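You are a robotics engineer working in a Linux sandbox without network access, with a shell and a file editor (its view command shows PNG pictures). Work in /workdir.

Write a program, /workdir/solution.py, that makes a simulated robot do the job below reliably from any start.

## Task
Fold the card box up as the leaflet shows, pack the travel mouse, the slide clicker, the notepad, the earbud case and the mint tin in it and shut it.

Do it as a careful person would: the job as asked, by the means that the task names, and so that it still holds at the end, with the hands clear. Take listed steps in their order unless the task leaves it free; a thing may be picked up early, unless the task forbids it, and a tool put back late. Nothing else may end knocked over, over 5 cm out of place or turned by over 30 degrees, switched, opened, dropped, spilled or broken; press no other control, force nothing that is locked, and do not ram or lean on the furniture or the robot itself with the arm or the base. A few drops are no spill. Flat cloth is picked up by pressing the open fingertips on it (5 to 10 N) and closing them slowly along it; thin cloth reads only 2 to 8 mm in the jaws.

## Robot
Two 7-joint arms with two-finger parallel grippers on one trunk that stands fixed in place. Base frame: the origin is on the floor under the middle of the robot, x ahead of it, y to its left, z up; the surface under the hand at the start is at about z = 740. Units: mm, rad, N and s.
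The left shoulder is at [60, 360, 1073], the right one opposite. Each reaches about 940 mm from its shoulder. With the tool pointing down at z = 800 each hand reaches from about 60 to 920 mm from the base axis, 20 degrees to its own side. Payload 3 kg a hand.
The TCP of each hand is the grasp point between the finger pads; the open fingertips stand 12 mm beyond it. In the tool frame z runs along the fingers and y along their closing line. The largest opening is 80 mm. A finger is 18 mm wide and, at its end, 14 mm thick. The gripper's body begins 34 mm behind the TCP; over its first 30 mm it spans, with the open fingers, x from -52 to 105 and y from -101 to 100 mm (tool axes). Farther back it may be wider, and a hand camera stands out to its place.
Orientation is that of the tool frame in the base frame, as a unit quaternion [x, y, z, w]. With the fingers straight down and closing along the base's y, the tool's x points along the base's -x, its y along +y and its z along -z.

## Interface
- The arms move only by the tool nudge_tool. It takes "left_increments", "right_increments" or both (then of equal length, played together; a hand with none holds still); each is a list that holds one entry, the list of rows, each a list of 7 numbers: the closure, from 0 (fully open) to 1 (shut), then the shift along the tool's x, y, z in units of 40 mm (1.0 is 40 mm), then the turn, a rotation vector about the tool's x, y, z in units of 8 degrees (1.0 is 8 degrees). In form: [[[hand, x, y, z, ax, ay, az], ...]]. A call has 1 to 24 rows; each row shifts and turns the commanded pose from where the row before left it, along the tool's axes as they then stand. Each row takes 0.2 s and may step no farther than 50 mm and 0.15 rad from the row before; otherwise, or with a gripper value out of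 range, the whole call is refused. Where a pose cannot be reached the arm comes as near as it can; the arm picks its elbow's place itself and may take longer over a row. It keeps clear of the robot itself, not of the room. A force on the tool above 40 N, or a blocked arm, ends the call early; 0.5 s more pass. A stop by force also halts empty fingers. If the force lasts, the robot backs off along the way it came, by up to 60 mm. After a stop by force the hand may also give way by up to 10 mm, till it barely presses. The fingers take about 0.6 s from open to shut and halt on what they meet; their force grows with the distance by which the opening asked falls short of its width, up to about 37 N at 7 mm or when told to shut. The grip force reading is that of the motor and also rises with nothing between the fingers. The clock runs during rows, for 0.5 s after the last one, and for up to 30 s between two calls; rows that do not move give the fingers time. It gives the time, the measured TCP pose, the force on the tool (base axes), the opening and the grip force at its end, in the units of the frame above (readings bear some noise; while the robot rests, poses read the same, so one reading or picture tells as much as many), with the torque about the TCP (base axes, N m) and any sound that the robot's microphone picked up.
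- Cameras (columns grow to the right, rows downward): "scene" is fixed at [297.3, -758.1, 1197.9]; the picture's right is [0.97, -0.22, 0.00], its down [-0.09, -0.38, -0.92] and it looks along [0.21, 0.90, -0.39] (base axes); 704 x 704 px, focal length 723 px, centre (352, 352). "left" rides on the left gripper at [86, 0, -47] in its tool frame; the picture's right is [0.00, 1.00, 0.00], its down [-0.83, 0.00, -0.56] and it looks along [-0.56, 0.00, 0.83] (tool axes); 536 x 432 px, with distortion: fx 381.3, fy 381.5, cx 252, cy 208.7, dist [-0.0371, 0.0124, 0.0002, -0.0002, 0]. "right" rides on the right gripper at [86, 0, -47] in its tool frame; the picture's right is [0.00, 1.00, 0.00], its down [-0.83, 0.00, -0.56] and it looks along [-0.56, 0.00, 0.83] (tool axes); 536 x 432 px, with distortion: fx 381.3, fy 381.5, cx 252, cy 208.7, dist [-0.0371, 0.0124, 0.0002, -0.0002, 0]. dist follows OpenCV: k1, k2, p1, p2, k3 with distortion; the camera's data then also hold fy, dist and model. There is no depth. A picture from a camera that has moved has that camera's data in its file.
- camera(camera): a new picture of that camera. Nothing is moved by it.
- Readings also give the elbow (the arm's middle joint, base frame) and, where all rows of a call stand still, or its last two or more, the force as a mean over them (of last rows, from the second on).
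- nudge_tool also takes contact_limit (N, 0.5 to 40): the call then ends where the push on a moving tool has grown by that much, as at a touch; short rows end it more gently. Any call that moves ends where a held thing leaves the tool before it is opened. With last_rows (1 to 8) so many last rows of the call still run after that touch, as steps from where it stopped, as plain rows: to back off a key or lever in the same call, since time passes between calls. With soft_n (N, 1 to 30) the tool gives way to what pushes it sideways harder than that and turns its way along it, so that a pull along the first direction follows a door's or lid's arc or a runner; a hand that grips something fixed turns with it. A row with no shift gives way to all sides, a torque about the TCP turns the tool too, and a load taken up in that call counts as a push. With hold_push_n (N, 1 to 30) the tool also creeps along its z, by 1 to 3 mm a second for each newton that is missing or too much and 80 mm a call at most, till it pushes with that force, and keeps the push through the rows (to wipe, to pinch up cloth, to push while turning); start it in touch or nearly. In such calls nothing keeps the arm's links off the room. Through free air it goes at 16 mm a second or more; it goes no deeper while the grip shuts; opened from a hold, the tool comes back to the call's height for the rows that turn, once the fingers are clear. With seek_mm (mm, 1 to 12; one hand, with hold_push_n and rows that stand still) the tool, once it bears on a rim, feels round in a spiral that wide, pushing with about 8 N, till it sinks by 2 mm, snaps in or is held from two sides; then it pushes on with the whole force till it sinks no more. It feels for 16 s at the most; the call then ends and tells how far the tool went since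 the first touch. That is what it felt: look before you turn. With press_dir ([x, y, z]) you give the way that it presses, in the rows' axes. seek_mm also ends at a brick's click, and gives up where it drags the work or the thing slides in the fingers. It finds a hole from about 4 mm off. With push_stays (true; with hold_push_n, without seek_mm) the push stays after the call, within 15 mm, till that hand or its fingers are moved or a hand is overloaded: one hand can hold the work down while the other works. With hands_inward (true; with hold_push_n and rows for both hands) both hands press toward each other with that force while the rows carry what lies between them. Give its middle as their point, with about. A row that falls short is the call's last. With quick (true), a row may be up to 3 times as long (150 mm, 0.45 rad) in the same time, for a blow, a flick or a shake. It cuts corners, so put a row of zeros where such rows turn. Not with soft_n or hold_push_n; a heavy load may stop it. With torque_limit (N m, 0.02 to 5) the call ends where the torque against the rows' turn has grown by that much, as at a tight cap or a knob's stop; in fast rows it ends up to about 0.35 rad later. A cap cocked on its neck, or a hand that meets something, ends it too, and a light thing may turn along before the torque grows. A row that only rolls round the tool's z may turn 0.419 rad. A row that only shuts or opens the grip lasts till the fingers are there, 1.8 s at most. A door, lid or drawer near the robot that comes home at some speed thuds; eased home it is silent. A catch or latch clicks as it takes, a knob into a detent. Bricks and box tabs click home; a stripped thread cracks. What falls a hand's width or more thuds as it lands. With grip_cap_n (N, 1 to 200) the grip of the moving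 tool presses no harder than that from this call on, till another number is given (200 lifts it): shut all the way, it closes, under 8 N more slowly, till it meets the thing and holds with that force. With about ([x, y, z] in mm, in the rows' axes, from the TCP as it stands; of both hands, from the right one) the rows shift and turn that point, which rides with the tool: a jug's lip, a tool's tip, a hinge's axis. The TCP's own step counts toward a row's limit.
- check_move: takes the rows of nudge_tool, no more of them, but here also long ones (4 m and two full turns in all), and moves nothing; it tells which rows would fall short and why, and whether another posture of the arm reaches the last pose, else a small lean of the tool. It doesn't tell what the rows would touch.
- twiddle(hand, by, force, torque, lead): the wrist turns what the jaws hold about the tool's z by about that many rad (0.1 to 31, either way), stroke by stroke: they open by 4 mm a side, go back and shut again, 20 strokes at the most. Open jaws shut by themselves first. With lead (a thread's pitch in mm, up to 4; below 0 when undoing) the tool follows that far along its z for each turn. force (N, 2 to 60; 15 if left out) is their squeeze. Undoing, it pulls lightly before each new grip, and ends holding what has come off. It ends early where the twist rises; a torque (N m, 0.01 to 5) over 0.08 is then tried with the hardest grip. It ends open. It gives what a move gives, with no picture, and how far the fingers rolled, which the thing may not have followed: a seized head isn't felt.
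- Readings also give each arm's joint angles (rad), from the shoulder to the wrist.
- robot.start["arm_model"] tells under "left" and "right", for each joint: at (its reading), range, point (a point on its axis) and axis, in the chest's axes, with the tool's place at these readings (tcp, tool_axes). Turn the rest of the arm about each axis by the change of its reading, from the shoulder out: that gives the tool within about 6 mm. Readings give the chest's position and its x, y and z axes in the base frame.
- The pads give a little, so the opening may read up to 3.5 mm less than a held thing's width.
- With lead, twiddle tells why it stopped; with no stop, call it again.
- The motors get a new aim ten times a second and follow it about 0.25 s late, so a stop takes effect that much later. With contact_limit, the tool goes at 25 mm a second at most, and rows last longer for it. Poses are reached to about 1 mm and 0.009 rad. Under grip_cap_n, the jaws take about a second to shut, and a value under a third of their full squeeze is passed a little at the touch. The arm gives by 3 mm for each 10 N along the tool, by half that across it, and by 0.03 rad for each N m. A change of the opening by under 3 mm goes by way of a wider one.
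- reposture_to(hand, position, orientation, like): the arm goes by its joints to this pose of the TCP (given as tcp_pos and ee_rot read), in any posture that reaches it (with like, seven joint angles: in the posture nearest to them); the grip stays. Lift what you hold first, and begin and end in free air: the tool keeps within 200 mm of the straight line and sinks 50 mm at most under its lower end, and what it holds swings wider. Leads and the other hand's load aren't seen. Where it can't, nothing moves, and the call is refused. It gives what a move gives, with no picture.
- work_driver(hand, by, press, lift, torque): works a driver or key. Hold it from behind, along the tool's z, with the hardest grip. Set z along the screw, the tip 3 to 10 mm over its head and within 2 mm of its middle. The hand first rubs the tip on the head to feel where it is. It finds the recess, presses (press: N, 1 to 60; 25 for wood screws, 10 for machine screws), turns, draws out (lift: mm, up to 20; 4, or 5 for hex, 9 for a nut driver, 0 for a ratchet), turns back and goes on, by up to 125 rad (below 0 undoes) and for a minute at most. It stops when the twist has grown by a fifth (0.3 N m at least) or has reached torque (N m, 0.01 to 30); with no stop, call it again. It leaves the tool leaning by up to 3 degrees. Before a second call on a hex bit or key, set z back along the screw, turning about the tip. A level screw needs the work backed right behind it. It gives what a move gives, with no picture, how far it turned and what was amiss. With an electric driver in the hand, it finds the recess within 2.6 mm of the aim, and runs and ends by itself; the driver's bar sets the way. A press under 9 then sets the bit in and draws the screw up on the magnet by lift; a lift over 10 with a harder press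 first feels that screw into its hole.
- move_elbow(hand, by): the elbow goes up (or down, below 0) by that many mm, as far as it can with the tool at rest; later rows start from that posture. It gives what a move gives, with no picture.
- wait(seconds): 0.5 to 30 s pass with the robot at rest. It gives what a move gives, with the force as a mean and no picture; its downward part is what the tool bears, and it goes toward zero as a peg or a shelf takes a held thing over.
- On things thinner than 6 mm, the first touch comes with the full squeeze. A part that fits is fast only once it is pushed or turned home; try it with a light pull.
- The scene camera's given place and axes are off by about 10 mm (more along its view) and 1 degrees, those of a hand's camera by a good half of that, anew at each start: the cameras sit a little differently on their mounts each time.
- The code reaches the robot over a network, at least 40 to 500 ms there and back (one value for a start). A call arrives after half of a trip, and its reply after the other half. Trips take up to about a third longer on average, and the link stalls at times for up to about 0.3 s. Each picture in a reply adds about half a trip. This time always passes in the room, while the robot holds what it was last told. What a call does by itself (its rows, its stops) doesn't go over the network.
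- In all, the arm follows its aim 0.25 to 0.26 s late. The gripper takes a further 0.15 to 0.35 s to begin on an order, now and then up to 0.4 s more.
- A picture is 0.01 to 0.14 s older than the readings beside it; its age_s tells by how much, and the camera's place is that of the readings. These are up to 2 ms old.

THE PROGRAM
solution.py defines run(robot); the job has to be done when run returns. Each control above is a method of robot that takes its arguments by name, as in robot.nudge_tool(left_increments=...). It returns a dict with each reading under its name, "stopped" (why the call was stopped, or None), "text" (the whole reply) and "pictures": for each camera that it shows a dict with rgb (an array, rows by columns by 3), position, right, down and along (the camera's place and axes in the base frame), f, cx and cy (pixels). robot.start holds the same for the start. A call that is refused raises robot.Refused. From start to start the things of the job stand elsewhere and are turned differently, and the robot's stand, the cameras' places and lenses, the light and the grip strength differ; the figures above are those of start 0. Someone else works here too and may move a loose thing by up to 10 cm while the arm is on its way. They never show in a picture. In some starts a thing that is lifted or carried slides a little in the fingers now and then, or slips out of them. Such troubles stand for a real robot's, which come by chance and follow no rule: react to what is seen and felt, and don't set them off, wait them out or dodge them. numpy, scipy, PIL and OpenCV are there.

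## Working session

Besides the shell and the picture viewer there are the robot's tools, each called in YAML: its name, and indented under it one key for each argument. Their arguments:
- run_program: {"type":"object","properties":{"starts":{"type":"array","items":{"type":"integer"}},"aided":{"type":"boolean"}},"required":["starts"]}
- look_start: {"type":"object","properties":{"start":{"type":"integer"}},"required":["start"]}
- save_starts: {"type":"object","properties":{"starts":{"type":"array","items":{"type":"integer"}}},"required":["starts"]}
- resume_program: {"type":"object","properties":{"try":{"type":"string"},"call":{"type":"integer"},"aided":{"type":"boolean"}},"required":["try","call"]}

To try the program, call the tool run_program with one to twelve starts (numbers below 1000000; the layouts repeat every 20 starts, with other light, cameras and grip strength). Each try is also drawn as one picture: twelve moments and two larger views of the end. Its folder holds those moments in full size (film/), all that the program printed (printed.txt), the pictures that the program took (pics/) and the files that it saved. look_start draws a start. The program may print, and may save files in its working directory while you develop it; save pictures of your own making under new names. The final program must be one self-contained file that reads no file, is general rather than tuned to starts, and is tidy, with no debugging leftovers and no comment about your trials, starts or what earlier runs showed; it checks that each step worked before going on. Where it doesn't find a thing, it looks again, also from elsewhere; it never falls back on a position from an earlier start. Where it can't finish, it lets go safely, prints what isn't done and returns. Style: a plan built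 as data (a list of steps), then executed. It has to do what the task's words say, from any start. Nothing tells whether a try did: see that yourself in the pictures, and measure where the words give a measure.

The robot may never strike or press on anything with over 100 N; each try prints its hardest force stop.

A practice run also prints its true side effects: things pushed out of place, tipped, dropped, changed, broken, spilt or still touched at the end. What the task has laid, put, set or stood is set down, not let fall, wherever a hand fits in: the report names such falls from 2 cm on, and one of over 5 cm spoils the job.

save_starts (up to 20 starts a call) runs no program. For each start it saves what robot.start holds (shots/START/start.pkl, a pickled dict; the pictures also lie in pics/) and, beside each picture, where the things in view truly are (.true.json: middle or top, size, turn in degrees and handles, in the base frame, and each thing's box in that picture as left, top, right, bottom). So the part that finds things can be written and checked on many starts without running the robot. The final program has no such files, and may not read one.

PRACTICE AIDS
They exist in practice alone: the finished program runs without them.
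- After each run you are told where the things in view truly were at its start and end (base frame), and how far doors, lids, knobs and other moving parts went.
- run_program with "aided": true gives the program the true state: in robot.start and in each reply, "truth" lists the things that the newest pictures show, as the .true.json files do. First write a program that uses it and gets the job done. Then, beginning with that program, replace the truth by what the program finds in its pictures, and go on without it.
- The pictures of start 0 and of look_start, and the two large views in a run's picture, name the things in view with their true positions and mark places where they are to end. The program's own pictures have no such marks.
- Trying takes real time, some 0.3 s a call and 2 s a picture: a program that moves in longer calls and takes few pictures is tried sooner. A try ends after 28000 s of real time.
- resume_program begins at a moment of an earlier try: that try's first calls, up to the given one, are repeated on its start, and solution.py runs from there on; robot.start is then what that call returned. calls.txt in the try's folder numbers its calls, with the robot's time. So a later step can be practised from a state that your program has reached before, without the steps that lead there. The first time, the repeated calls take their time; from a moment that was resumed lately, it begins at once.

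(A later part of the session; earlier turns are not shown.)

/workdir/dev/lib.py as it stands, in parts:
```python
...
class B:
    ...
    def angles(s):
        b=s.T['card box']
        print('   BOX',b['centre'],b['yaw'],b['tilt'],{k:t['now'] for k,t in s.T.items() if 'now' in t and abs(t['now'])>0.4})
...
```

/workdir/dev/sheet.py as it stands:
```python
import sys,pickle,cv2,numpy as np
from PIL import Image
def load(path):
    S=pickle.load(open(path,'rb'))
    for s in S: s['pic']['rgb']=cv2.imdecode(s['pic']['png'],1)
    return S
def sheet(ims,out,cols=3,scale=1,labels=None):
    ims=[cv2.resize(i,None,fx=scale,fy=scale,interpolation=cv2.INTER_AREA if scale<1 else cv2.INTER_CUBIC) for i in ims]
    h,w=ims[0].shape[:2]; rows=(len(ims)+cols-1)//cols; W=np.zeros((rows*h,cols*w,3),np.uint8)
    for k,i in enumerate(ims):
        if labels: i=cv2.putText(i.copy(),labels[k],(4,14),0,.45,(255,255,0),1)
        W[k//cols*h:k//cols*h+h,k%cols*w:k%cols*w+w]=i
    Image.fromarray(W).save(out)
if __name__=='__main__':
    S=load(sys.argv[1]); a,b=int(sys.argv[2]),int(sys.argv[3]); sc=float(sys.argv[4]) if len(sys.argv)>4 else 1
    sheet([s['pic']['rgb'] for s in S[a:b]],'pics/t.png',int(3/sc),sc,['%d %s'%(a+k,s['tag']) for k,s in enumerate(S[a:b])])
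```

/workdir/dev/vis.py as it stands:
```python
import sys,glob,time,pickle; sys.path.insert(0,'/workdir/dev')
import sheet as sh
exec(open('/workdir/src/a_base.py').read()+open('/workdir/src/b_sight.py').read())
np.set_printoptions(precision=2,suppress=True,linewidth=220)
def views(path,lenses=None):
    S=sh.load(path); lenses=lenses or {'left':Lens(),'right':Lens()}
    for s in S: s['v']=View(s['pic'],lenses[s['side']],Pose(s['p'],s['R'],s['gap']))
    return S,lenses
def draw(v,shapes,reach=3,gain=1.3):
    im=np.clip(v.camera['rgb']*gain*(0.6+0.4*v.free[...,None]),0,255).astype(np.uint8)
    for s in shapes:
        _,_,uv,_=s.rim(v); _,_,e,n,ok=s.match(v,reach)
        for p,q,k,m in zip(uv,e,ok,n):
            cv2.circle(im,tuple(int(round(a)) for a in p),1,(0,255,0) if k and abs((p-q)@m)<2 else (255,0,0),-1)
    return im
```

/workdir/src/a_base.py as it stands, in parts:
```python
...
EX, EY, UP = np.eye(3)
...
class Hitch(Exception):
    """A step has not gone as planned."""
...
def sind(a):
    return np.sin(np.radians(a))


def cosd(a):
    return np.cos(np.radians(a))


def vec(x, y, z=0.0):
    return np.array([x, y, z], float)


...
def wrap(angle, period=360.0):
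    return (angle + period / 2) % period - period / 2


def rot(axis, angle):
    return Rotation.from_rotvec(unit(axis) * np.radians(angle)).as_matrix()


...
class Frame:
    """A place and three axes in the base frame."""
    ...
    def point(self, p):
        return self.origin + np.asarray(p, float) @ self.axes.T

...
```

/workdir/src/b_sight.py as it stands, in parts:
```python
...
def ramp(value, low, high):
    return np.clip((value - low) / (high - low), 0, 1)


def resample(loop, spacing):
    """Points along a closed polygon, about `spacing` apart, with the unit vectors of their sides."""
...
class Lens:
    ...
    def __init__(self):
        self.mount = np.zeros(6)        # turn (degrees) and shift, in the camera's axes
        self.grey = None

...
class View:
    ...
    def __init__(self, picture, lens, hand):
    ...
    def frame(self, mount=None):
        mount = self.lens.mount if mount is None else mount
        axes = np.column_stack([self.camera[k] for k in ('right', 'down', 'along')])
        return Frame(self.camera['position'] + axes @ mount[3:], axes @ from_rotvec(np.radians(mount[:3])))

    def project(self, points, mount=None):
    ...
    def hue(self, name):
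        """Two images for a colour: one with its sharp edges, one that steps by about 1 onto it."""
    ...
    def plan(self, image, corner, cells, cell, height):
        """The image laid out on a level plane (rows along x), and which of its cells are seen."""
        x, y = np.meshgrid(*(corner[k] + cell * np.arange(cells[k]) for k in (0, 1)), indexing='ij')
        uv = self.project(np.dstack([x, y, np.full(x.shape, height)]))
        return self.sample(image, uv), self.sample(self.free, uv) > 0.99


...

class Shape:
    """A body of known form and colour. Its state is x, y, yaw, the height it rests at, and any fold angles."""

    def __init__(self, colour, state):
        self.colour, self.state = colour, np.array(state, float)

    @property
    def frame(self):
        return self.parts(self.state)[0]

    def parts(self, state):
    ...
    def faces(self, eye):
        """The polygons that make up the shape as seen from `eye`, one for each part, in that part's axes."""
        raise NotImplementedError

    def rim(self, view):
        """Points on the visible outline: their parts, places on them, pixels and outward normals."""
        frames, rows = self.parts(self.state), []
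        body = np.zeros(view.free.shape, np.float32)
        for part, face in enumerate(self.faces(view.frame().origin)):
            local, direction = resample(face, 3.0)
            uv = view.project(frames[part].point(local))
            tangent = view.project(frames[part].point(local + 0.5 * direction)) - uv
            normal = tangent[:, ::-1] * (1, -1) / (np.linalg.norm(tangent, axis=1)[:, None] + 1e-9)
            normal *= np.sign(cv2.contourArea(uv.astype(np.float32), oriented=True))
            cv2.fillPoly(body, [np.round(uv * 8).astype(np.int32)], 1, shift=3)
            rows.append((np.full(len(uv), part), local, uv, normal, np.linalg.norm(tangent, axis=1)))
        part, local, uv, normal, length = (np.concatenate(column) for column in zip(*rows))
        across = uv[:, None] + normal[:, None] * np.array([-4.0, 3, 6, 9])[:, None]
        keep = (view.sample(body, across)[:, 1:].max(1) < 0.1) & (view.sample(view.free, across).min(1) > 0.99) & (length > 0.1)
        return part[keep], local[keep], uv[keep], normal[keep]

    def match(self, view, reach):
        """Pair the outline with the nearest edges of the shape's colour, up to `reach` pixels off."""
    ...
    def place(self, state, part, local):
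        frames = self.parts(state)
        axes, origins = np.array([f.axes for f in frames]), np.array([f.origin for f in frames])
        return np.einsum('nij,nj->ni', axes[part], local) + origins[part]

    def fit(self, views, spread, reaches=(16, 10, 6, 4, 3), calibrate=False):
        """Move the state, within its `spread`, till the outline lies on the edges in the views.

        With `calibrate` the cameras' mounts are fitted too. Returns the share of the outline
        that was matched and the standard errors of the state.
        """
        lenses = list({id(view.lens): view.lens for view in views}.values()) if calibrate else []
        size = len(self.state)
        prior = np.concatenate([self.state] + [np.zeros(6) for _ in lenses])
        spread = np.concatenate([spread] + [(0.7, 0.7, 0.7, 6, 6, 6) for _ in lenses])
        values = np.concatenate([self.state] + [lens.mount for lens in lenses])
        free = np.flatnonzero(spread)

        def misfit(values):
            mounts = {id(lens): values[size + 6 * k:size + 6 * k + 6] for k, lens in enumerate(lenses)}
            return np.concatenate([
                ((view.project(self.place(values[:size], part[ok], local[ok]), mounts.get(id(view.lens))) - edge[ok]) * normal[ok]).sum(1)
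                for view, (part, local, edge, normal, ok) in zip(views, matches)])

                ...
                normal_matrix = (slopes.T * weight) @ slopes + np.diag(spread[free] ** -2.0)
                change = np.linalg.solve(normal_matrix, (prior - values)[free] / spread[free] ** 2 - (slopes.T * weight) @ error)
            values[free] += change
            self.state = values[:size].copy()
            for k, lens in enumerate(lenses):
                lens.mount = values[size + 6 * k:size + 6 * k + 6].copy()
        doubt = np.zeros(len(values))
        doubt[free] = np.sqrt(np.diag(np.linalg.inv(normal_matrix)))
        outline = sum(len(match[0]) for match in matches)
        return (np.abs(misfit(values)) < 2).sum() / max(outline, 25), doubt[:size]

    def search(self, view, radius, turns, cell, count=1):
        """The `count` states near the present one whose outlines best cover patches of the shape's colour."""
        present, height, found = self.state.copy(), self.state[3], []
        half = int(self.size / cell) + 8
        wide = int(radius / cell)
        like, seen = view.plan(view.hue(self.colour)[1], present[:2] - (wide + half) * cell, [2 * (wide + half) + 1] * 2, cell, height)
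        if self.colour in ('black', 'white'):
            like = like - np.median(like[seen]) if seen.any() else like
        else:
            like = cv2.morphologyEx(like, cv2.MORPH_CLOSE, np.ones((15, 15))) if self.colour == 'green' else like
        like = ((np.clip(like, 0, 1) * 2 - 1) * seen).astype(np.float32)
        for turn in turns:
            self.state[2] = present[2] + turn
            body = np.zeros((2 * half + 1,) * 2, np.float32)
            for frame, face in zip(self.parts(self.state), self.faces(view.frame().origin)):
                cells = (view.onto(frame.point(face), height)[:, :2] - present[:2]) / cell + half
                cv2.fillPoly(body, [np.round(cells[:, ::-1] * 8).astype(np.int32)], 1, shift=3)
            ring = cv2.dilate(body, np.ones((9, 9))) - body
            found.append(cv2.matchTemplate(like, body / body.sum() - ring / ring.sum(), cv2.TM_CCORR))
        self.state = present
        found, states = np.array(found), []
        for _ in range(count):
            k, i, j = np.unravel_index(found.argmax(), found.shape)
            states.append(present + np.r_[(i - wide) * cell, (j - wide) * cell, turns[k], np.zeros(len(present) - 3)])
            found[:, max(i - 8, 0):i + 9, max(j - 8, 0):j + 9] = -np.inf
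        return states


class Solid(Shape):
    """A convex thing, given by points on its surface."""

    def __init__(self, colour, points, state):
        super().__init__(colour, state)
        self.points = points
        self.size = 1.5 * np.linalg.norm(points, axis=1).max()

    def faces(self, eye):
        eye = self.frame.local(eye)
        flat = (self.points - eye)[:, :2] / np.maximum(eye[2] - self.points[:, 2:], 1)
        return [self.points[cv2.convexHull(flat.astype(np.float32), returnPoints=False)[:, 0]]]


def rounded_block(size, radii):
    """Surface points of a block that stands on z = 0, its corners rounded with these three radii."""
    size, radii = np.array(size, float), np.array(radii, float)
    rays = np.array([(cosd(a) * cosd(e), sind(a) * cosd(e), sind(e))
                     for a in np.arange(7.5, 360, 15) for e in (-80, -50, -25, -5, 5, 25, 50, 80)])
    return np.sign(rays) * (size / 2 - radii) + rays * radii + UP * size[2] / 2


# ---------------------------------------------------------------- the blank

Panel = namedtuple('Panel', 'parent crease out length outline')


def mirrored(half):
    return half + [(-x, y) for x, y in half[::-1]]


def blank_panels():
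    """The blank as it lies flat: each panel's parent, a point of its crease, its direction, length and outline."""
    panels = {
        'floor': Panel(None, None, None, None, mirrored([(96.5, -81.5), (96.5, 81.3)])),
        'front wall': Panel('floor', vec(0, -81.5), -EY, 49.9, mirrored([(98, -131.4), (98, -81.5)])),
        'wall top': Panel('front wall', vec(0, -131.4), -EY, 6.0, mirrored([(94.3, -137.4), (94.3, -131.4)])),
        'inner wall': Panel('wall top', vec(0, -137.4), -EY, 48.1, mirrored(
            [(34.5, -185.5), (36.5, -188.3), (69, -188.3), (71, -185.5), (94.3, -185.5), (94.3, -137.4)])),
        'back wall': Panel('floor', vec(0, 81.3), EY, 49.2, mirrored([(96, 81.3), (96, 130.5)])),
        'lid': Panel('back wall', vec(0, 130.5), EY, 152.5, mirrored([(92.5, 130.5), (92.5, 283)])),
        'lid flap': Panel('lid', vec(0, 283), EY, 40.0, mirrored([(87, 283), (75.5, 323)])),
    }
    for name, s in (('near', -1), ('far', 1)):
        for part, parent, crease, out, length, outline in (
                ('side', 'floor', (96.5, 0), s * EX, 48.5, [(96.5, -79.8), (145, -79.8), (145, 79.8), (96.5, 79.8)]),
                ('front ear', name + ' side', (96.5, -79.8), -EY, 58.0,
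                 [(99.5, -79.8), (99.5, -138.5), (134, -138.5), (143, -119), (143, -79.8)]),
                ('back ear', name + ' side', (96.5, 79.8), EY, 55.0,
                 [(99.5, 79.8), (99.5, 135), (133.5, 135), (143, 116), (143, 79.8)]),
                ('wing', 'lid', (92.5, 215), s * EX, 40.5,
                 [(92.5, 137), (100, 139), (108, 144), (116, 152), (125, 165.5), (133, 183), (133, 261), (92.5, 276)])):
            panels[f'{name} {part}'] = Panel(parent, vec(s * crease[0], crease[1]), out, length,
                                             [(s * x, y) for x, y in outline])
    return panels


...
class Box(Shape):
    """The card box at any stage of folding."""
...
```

```bash
cd /workdir; python - <<'E'
s=open('src/b_sight.py').read()
rep=[("mirrored([(98, -131.4), (98, -81.5)])","mirrored([(98, -131.4), (98, -81.5)])"),
("mirrored([(94.3, -137.4), (94.3, -131.4)])","mirrored([(93.7, -137.4), (94, -131.4)])"),
("[(34.5, -185.5), (36.5, -188.3), (69, -188.3), (71, -185.5), (94.3, -185.5), (94.3, -137.4)]","[(35.4, -184.3), (37.4, -187.3), (68.4, -187.3), (71, -184.3), (90.8, -184.3), (93.6, -137.4)]"),
("mirrored([(92.5, 130.5), (92.5, 283)])","mirrored([(92.7, 130.5), (92.7, 284)])"),
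("mirrored([(87, 283), (75.5, 323)])","mirrored([(87.2, 283.7), (75.3, 324.6)])"),
("[(96.5, -79.8), (145, -79.8), (145, 79.8), (96.5, 79.8)]","[(96.5, -79.8), (145.2, -79.8), (145.2, 79.8), (96.5, 79.8)]"),
("[(99.5, -79.8), (99.5, -138.5), (134, -138.5), (143, -119), (143, -79.8)]","[(99.5, -79.8), (99.5, -138.1), (133.3, -138.1), (143.3, -118.1), (143.3, -79.8)]"),
("[(99.5, 79.8), (99.5, 135), (133.5, 135), (143, 116), (143, 79.8)]","[(99.5, 79.8), (99.5, 134.7), (133.3, 134.7), (143.3, 115), (143.3, 79.8)]"),
("[(92.5, 137), (100, 139), (108, 144), (116, 152), (125, 165.5), (133, 183), (133, 261), (92.5, 276)]","[(92.5, 136.7), (100.3, 138.5), (108.6, 144.2), (116.2, 152.6), (124.9, 166.2), (132.7, 182.4),\n                  (132.8, 261.1), (92.5, 277)]")]
for a,b in rep:
    assert a in s,a; s=s.replace(a,b)
s=s.replace('''        outline = sum(len(match[0]) for match in matches)
        return (np.abs(misfit(values)) < 2).sum() / max(outline, 25), doubt[:size]
''','''        matched = (np.abs(misfit(values)) < self.tolerance).sum()
        return Fit(matched / max(sum(len(match[0]) for match in matches), 1), matched * SPACING, doubt[:size])
''').replace('''        With `calibrate` the cameras' mounts are fitted too. Returns the share of the outline
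        that was matched and the standard errors of the state.
''','''        With `calibrate` the cameras' mounts are fitted too.
''').replace("resample(face, 3.0)","resample(face, SPACING)").replace('''class Shape:
    """A body of known form and colour. Its state is x, y, yaw, the height it rests at, and any fold angles."""
''','''SPACING = 3.0                   # between the points of an outline
Fit = namedtuple('Fit', 'share length doubt')       # of the visible outline matched; errors of the state


class Shape:
    """A body of known form and colour. Its state is x, y, yaw, the height it rests at, and any fold angles."""

    tolerance = 2.5             # pixels
''')
s=s.replace('''        return [self.points[cv2.convexHull(flat.astype(np.float32), returnPoints=False)[:, 0]]]
''','''        return [self.points[cv2.convexHull(flat.astype(np.float32), returnPoints=False)[:, 0]]]

    def settle(self, view, reaches=(14, 10, 7, 5, 4)):
        """Fit the thing to a view; returns the share of its whole outline that was matched."""
        fit = self.fit([view], np.array([20, 20, 20 * self.turns.any(), 0]), reaches)
        face = self.faces(view.frame().origin)[0]
        return fit.length / np.linalg.norm(face - np.roll(face, 1, 0), axis=1).sum()

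    def spot(self, views, centres, radius, allowed=lambda place: True):
        """Look for the thing round the centres and move it to where it fits best; returns how well."""
        best, best_state = 0.0, self.state
        for view in views:
            found = []
            for centre in centres:
                self.state = np.array([*centre[:2], 0, best_state[3]])
                found += self.search(view, radius, self.turns, 3.0, 3)
            found = [(merit, state) for merit, state in found if allowed(state[:2])]
            for _, self.state in sorted(found, key=lambda pair: -pair[0])[:4]:
                share = self.settle(view)
                if share > best:
                    best, best_state = share, self.state
        self.state = best_state
        return best
''')
s=s.replace('''    def __init__(self, colour, points, state):
        super().__init__(colour, state)
        self.points = points
        self.size = 1.5 * np.linalg.norm(points, axis=1).max()
''','''    def __init__(self, colour, extent, radii, table):
        super().__init__(colour, [0, 0, 0, table])
        self.extent, radii = np.array(extent, float), np.array(radii, float)
        rays = np.array([(cosd(a) * cosd(e), sind(a) * cosd(e), sind(e))
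                         for a in np.arange(7.5, 360, 15) for e in (-80, -50, -25, -5, 5, 25, 50, 80)])
        self.points = np.sign(rays) * (self.extent / 2 - radii) + rays * radii + UP * self.extent[2] / 2
        self.size = 1.5 * np.linalg.norm(self.points, axis=1).max()
        self.turns = np.zeros(1) if np.all(2 * radii[:2] == extent[0]) else np.arange(0.0, 180, 12)
''').replace('"""A convex thing, given by points on its surface."""','"""A block whose corners are rounded with three radii."""')
i=s.index('def rounded_block'); j=s.index('# ---------------------------------------------------------------- the blank'); s=s[:i]+s[j:]
s=s.replace("states.append(present + np.r_[(i - wide) * cell, (j - wide) * cell, turns[k], np.zeros(len(present) - 3)])",
"move = np.r_[(i - wide) * cell, (j - wide) * cell, turns[k], np.zeros(len(present) - 3)]\n            states.append((found[k, i, j], present + move))")
s=s.replace('''        """The `count` states near the present one whose outlines best cover patches of the shape's colour."""''','''        """The states near the present one that best cover patches of the shape's colour, each with its merit."""''')
s+='''

# ---------------------------------------------------------------- the table

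MAP_CORNER, MAP_CELLS, MAP_CELL = np.array([120.0, -600.0]), (470, 680), 2.0


def along_lines(steps, slope):
    """Shear a map so that its lines x = x0 + slope * y become rows."""
    shifts = np.round(slope * (MAP_CORNER[1] / MAP_CELL + np.arange(steps.shape[1]))).astype(int)
    return np.take_along_axis(steps, np.clip(np.arange(len(steps))[:, None] + shifts, 0, len(steps) - 1), 0)


def table_maps(view, table):
    """Maps of the table's plane: brightness against the table's own, likeness to card, and what is seen."""
    light, seen = view.plan(view.soft[..., 2], MAP_CORNER, MAP_CELLS, MAP_CELL, table)
    red, _ = view.plan(view.soft[..., 0], MAP_CORNER, MAP_CELLS, MAP_CELL, table)
    card, _ = view.plan(view.hue('card')[1], MAP_CORNER, MAP_CELLS, MAP_CELL, table)
    grey = seen & (np.abs(red - light) < 0.1) & (light > np.log(45))
    level = np.median(light[grey]) if grey.any() else 0.0
    return light - level, card, cv2.erode(seen.astype(np.uint8), np.ones((13, 1))) > 0


def ahead(image, cells):
    """The map as it is some cells farther from the robot, averaged over four cells."""
    return np.roll(cv2.blur(image, (1, 4)), -cells, 0)


def find_table_edge(views, table):
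    """A point and the direction (degrees from y) of the edge where the dark floor gives way to the table."""
    steps = 0
    for view in views:
        light, _, seen = table_maps(view, table)
        top = ramp(light, -0.65, -0.3)
        steps = np.maximum(steps, np.maximum(ahead(top, 3) - ahead(top, -1) - ahead(top, -12), 0) * seen)
    merit, x, slope = max((rows.max(), rows.argmax(), slope) for slope in np.arange(-0.1, 0.101, 0.005)
                          for rows in [along_lines(steps, slope).sum(1)])
    if merit * MAP_CELL < 150:
        raise Hitch("the table's edge was not found")
    return Frame(vec(MAP_CORNER[0] + (x + 0.5) * MAP_CELL, 0, table), rot(UP, -np.degrees(np.arctan(slope))))


def find_leaflet(views, table, beyond):
    """The middle and the axes of the foot of the leaflet: a bright edge with a shadow before it."""
    total, count = 0, 0
    for view in views:
        light, card, seen = table_maps(view, table)
        step = np.clip(ahead(light, 4) - ahead(light, -2), 0, 0.4) * ramp(ahead(light, 4), -0.15, 0.05)
        seen &= ahead(card, -3) < 0.3
        total, count = total + (step - 0.12) * seen, count + seen
    steps = (total / np.maximum(count, 1)).astype(np.float32)
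    steps[:int((beyond - MAP_CORNER[0]) / MAP_CELL)] = 0
    found = []
    for slope in np.arange(-0.3, 0.301, 0.01):
        cells = int(LEAFLET[1] / MAP_CELL / np.hypot(1, slope))
        sums = cv2.boxFilter(along_lines(steps, slope), -1, (cells, 1), normalize=False, borderType=cv2.BORDER_CONSTANT)
        i, j = np.unravel_index(sums.argmax(), sums.shape)
        x, y = MAP_CORNER + MAP_CELL * np.array([i, j])
        found.append((sums.max() * MAP_CELL, x + slope * y, y, slope))
    merit, x, y, slope = max(found)
    if merit < 15:
        raise Hitch('the leaflet was not found')
    return Frame(vec(x, y, table), rot(UP, -np.degrees(np.arctan(slope))))
'''
s=s.replace("MAP_CORNER, MAP_CELLS, MAP_CELL = np","LEAFLET = vec(193, 420, 265)     # its depth, width and height as it leans\nMAP_CORNER, MAP_CELLS, MAP_CELL = np")
open('src/b_sight.py','w').write(s)
E
cat > /tmp/a.py <<'E'
exec(open('/workdir/dev/vis.py').read())
IT={'travel mouse':('blue',(54,89,28),(25,36,14),0),'slide clicker':('black',(32,100,18),(5,5,5),0),'notepad':('yellow',(50,50,20),(1,1,1),0),'earbud case':('white',(44,56,22),(8,8,8),90),'mint tin':('green',(60,42,19),(4,4,4),0)}
ims=[]
for r in sorted(glob.glob('runs/052*')):
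    S,ln=views(r+'/shots.pkl'); T=S[0]['truth']; t=T['card box']; b=Box(*t['centre'][:2],740); b.state[2]=t['yaw']
    sp=np.zeros(len(b.state)); sp[:3]=20,20,5; V=[s['v'] for s in S[:9]]; sp[3]=5
    f=b.fit(V[1:],sp,(30,20,12,8,5,4,3,3),True); print(r,f.share,b.state[:4],t['centre'],t['yaw']); t0=time.time()
    try: e=find_table_edge(V[:2],740); print('edge',e.origin,e.axes[:,0],T['blue bag roll']['centre'][0]-100)
    except Hitch as x: print(x)
    l=find_leaflet(V[:5],740,520); L=S[-1]['truth']['box leaflet']; print('leaf',l.point([96,0,0]),np.degrees(np.arctan2(l.axes[1,0],l.axes[0,0]))-90,L['centre'],L['yaw'],time.time()-t0)
    shapes=[]
    for c in ('blue','black','green'):
        s=Solid(c,(52,52,164),(26,26,2),740); q=s.spot(V[:1],[(x,y) for x in range(300,800,80) for y in range(-520,-100,80)],42); print(c,round(q,2),s.state[:2]-T[c+' bag roll']['centre'][:2]); shapes.append(s)
    for n,(c,ex,ra,turn) in IT.items():
        s=Solid(c,ex,ra,740); q=s.spot(V[:1],[(520,-170)],300); er=lambda t:np.r_[s.state[:2]-t['centre'][:2],wrap(s.state[2]-t['yaw']-turn,90 if n=='notepad' else 180)]
        out=[round(q,2),er(T[n])]; shapes.append(Solid(c,ex,ra,740)); shapes[-1].state=s.state.copy()
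        for z in S[9:]:
            if n in z['tag']: q=s.spot([z['v']],[s.state.copy()],110); out+=[z['tag'][:2],round(q,2),er(z['truth'][n])]; last=draw(z['v'],[s],4)
        print(n,*out); ims.append(last)
    ims.append(draw(V[0],shapes,4)); print(time.time()-t0)
sh.sheet(ims,'pics/t.png',6,.5)
E
python /tmp/a.py
```

```text
runs/052_start22 0.9911504424778761 [589.07 266.59 -25.32 739.13] [589.0, 266.0, 741.0] -25.0
edge [399.   0. 740.] [ 1. -0.  0.] 405.0
leaf [883.99 139.3  740.  ] -94.00417294070941 [883.0, 140.0, 873.0] -93.0 0.5094046592712402
blue 0.86 [-2.26  1.58]
black 0.66 [-2.14  0.83]
green 0.55 [-2.32 -0.25]
travel mouse 1.01 [0.18 0.5  0.32] hi 1.01 [-0.82 -0.34  0.11] lo 0.37 [-4.83  0.01 -4.49]
slide clicker 0.96 [-1.81  0.96 -0.44] hi 0.97 [-1.    1.27 -0.48]
notepad 1.0 [-1.68  0.67  0.13] hi 1.0 [-1.58  1.96 -0.12]
earbud case 0.95 [-1.75 -0.64 -0.78] hi 1.0 [-1.1   1.1  -0.85]
mint tin 0.55 [-0.19 -0.36 -0.38] hi 0.99 [-0.5   1.66 -0.6 ] lo 0.77 [-0.59  0.9  -1.51]
1.1989128589630127
runs/052_start32 0.9936647173489279 [441.88 240.41  15.12 741.55] [441.0, 241.0, 741.0] 15.0
the table's edge was not found
leaf [724.35 138.69 740.  ] -97.96961039432138 [719.0, 137.0, 873.0] -97.0 0.3646707534790039
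blue 0.53 [ 1.61 -1.89]
black 0.64 [ 2.16 -1.9 ]
green 0.98 [ 2.49 -0.88]
travel mouse 0.82 [ 1.42 -1.63  1.65] hi 1.01 [ 1.57 -0.83  0.61] lo 0.98 [ 2.34 -1.6   0.6 ]
slide clicker 0.93 [ 0.85 -1.01  0.73] hi 1.0 [ 0.66 -1.99  0.75]
notepad 1.01 [0.13 0.43 0.38] hi 1.0 [ 1.42 -0.7   0.5 ] lo 1.0 [1.35 0.28 0.48]
earbud case 0.87 [-0.36  0.05  0.  ] hi 1.0 [ 1.76 -1.2   0.2 ] lo 1.01 [ 2.56 -0.92 -0.  ]
mint tin 0.5 [ 253.58 -312.16    8.03] hi 0.0 [ 253.58 -312.16    8.03] lo 0.0 [ 253.58 -312.16    8.03]
1.0548737049102783
runs/052_start9 0.9486103828002097 [511.05 232.34  30.43 741.42] [511.0, 232.0, 741.0] 30.0
edge [349.   0. 740.] [1. 0. 0.] 355.0Traceback (most recent call last):
  File "/tmp/a.py", line 10, in <module>
    l=find_leaflet(V[:5],740,520); L=S[-1]['truth']['box leaflet']; print('leaf',l.point([96,0,0]),np.degrees(np.arctan2(l.axes[1,0],l.axes[0,0]))-90,L['centre'],L['yaw'],time.time()-t0)
                                     ~~~~~~~~~~~~~~^^^^^^^^^^^^^^^
KeyError: 'box leaflet'
```

View /workdir/pics/t.png

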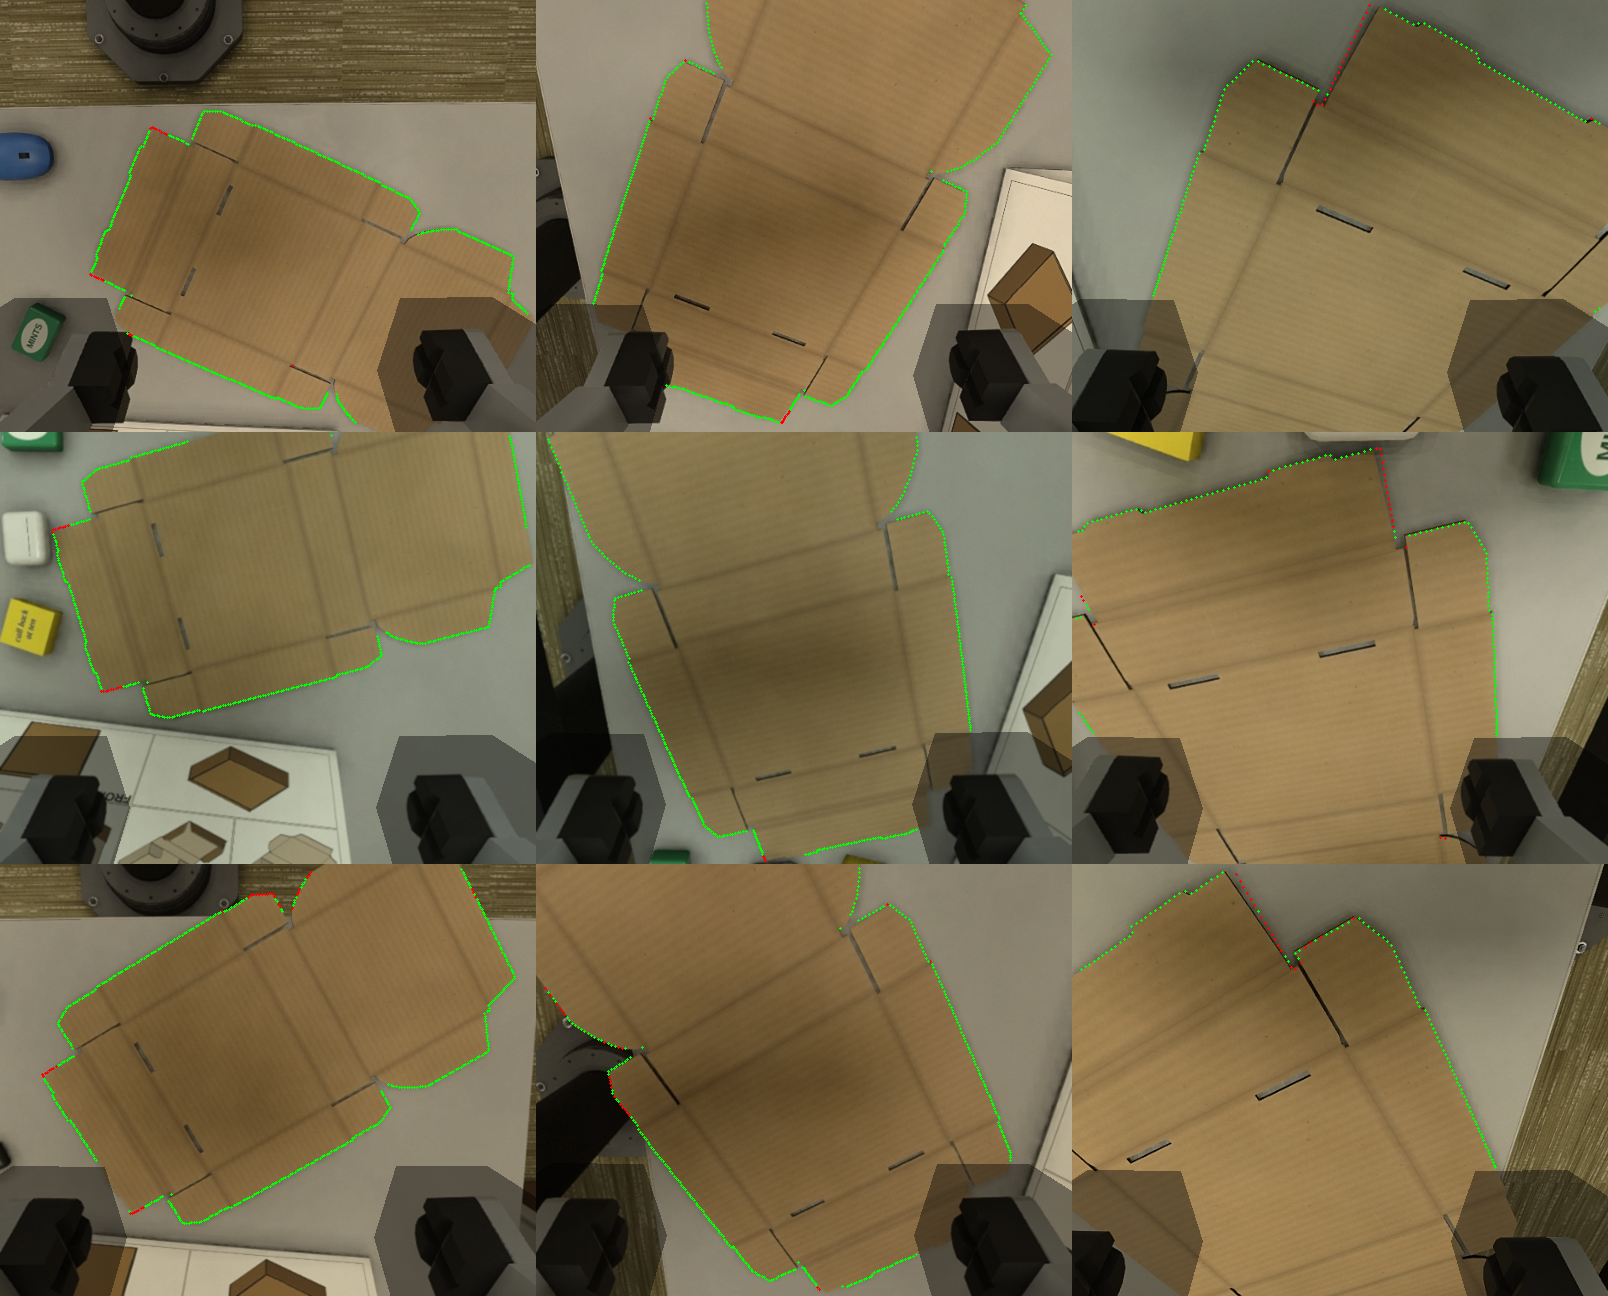

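```bash
cd /workdir; sed -i "s/L=S\[-1\]\['truth'\]\['box leaflet'\]/L=S[-1]['truth'].get('box leaflet',dict(centre=0,yaw=0))/" /tmp/a.py; python /tmp/a.py | tail -11; cp /tmp/a.py dev/items_test.py; cat > /tmp/b.py <<'E'
exec(open('/workdir/dev/vis.py').read())
from scipy.optimize import least_squares
for r in sorted(glob.glob('runs/052*')):
    S,ln=views(r+'/shots.pkl'); T=S[0]['truth']; t=T['card box']; b=Box(*t['centre'][:2],740); b.state[2]=t['yaw']
    sp=np.zeros(len(b.state)); sp[:3]=20,20,5; V=[s['v'] for s in S if s['tag']!='R1' and (s['tag'][0] in 'LR' or s['tag'][:2]=='hi')]
    f=b.fit(V,sp,(30,20,12,8,5,4,3,3),True); M=[b.match(v,3) for v in V]; L=list(ln.values()); base=[dict(v.camera) for v in V]
    print(r,[ (v.camera['f'],v.camera['cx']) for v in (V[0],V[-1])],'state',b.state[:3],t['centre'],t['yaw'])
    for free in ([],[0],[0,1,2],[0,1,2,3]):
        def res(x):
            st=b.state.copy(); st[:3]+=x[:3]; o=[]
            for v,c0,(p,l,e,n,ok) in zip(V,base,M):
                k=L.index(v.lens); y=x[3+10*k:13+10*k]; z=np.zeros(4); z[free]=y[6:][free]
                v.camera=dict(c0,f=c0['f']+z[0],fy=c0['fy']+z[0],cx=c0['cx']+z[1],cy=c0['cy']+z[2],dist=c0['dist']+np.r_[z[3]/100,0,0,0,0])
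                o.append(((v.project(b.place(st,p[ok],l[ok]),v.lens.mount+y[:6])-e[ok])*n[ok]).sum(1))
            return np.concatenate(o+[x*1e-3])
        s=least_squares(res,np.zeros(23),loss='cauchy',diff_step=None,x_scale=1.0,jac=lambda x:np.column_stack([(res(x+.01*e)-res(x))/.01 for e in np.eye(23)])); print('  ',free,round(s.cost),len(s.fun),b.state[:3]+s.x[:3],s.x[9:13],s.x[19:23],L[1].mount+s.x[13:19])
E
python /tmp/b.py
```

```text
edge [349.   0. 740.] [1. 0. 0.] 355.0
leaf [821.12 186.45 740.  ] -95.71059313749966 0 0 0.4091165065765381
blue 0.8 [ 2.87 -1.21]
black 0.42 [-91.6   -0.26]
green 0.34 [2.6  1.22]
travel mouse 1.01 [ 0.28 -0.39 -0.43] hi 1.01 [ 0.44 -0.98  0.56] lo 0.86 [-0.59 -0.77  0.3 ]
slide clicker 1.0 [0.31 1.69 0.78] hi 1.0 [1.1  1.83 1.06] lo 0.87 [1.51 1.36 1.05]
notepad 0.84 [1.67 0.22 0.64] hi 1.0 [ 2.24 -1.04  0.74]
earbud case 0.96 [1.13 2.36 0.65] hi 1.0 [ 1.88 -1.11  0.62]
mint tin 1.0 [ 2.01  0.61 -0.12] hi 1.0 [ 1.64 -1.39  1.06]
1.1307508945465088
runs/052_start22 [(381.3, 252.0), (381.3, 252.0)] state [589.07 266.52 -25.2 ] [589.0, 266.0, 741.0] -25.0
   [] 196 2515 [589.06 266.54 -25.19] [ 0. -0. -0.  0.] [0. 0. 0. 0.] [-0.35 -0.55 -0.64 -0.88  0.1   8.9 ]
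   [0] 195 2515 [589.06 266.53 -25.19] [-0.54  0.   -0.    0.  ] [0.48 0.   0.   0.  ] [-0.35 -0.55 -0.64 -0.85  0.17  8.51]
   [0, 1, 2] 184 2515 [589.04 266.53 -25.21] [ 0.02 -2.67 -0.18  0.  ] [-0.27 -0.42 -1.61  0.  ] [-0.19 -0.6  -0.62 -0.86 -0.19  9.11]
   [0, 1, 2, 3] 170 2515 [589.05 266.48 -25.2 ] [ 0.3  -3.73 -0.03 -0.66] [-0.98  1.24 -1.    1.24] [-0.25 -0.39 -0.64 -0.76 -0.07  8.67]
runs/052_start32 [(381.3, 252.0), (381.3, 252.0)] state [441.79 240.1   14.83] [441.0, 241.0, 741.0] 15.0
   [] 284 2720 [441.78 240.07  14.83] [-0.  0.  0. -0.] [0. 0. 0. 0.] [ 0.07  0.35 -0.67  1.93  3.79 -3.41]
   [0] 279 2720 [441.8  240.05  14.83] [-2.26  0.   -0.   -0.  ] [-0.04  0.    0.    0.  ] [ 0.07  0.35 -0.66  1.93  3.78 -3.4 ]
   [0, 1, 2] 263 2720 [441.84 240.01  14.82] [-2.46  2.77 -2.33  0.  ] [-0.08  0.18 -0.26  0.  ] [ 0.1   0.36 -0.66  1.95  3.72 -3.37]
   [0, 1, 2, 3] 262 2720 [441.84 240.01  14.83] [-2.72  2.9  -2.38  0.11] [-0.52  0.17 -0.29  0.3 ] [ 0.13  0.37 -0.66  1.84  3.84 -3.36]
runs/052_start9 [(381.3, 252.0), (381.3, 252.0)] state [511.06 231.73  29.91] [511.0, 232.0, 741.0] 30.0
   [] 240 2195 [511.03 231.75  29.93] [ 0. -0. -0.  0.] [0. 0. 0. 0.] [ 0.03 -0.02 -0.85  4.25  0.82 16.32]
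   [0] 238 2195 [511.04 231.73  29.93] [-1.49  0.   -0.   -0.  ] [0.42 0.   0.   0.  ] [ 0.02 -0.02 -0.85  4.25  0.82 16.02]
   [0, 1, 2] 221 2195 [511.15 231.59  29.9 ] [-3.42  4.62 -2.1  -0.  ] [ 0.22 -1.62 -0.52  0.  ] [ 0.05 -0.18 -0.81  3.92  0.54 16.22]
   [0, 1, 2, 3] 220 2195 [511.13 231.58  29.91] [-2.68  4.13 -1.98 -0.34] [-0.26 -1.73 -0.44  0.32] [ 0.06 -0.19 -0.81  3.88  0.61 16.27]
```

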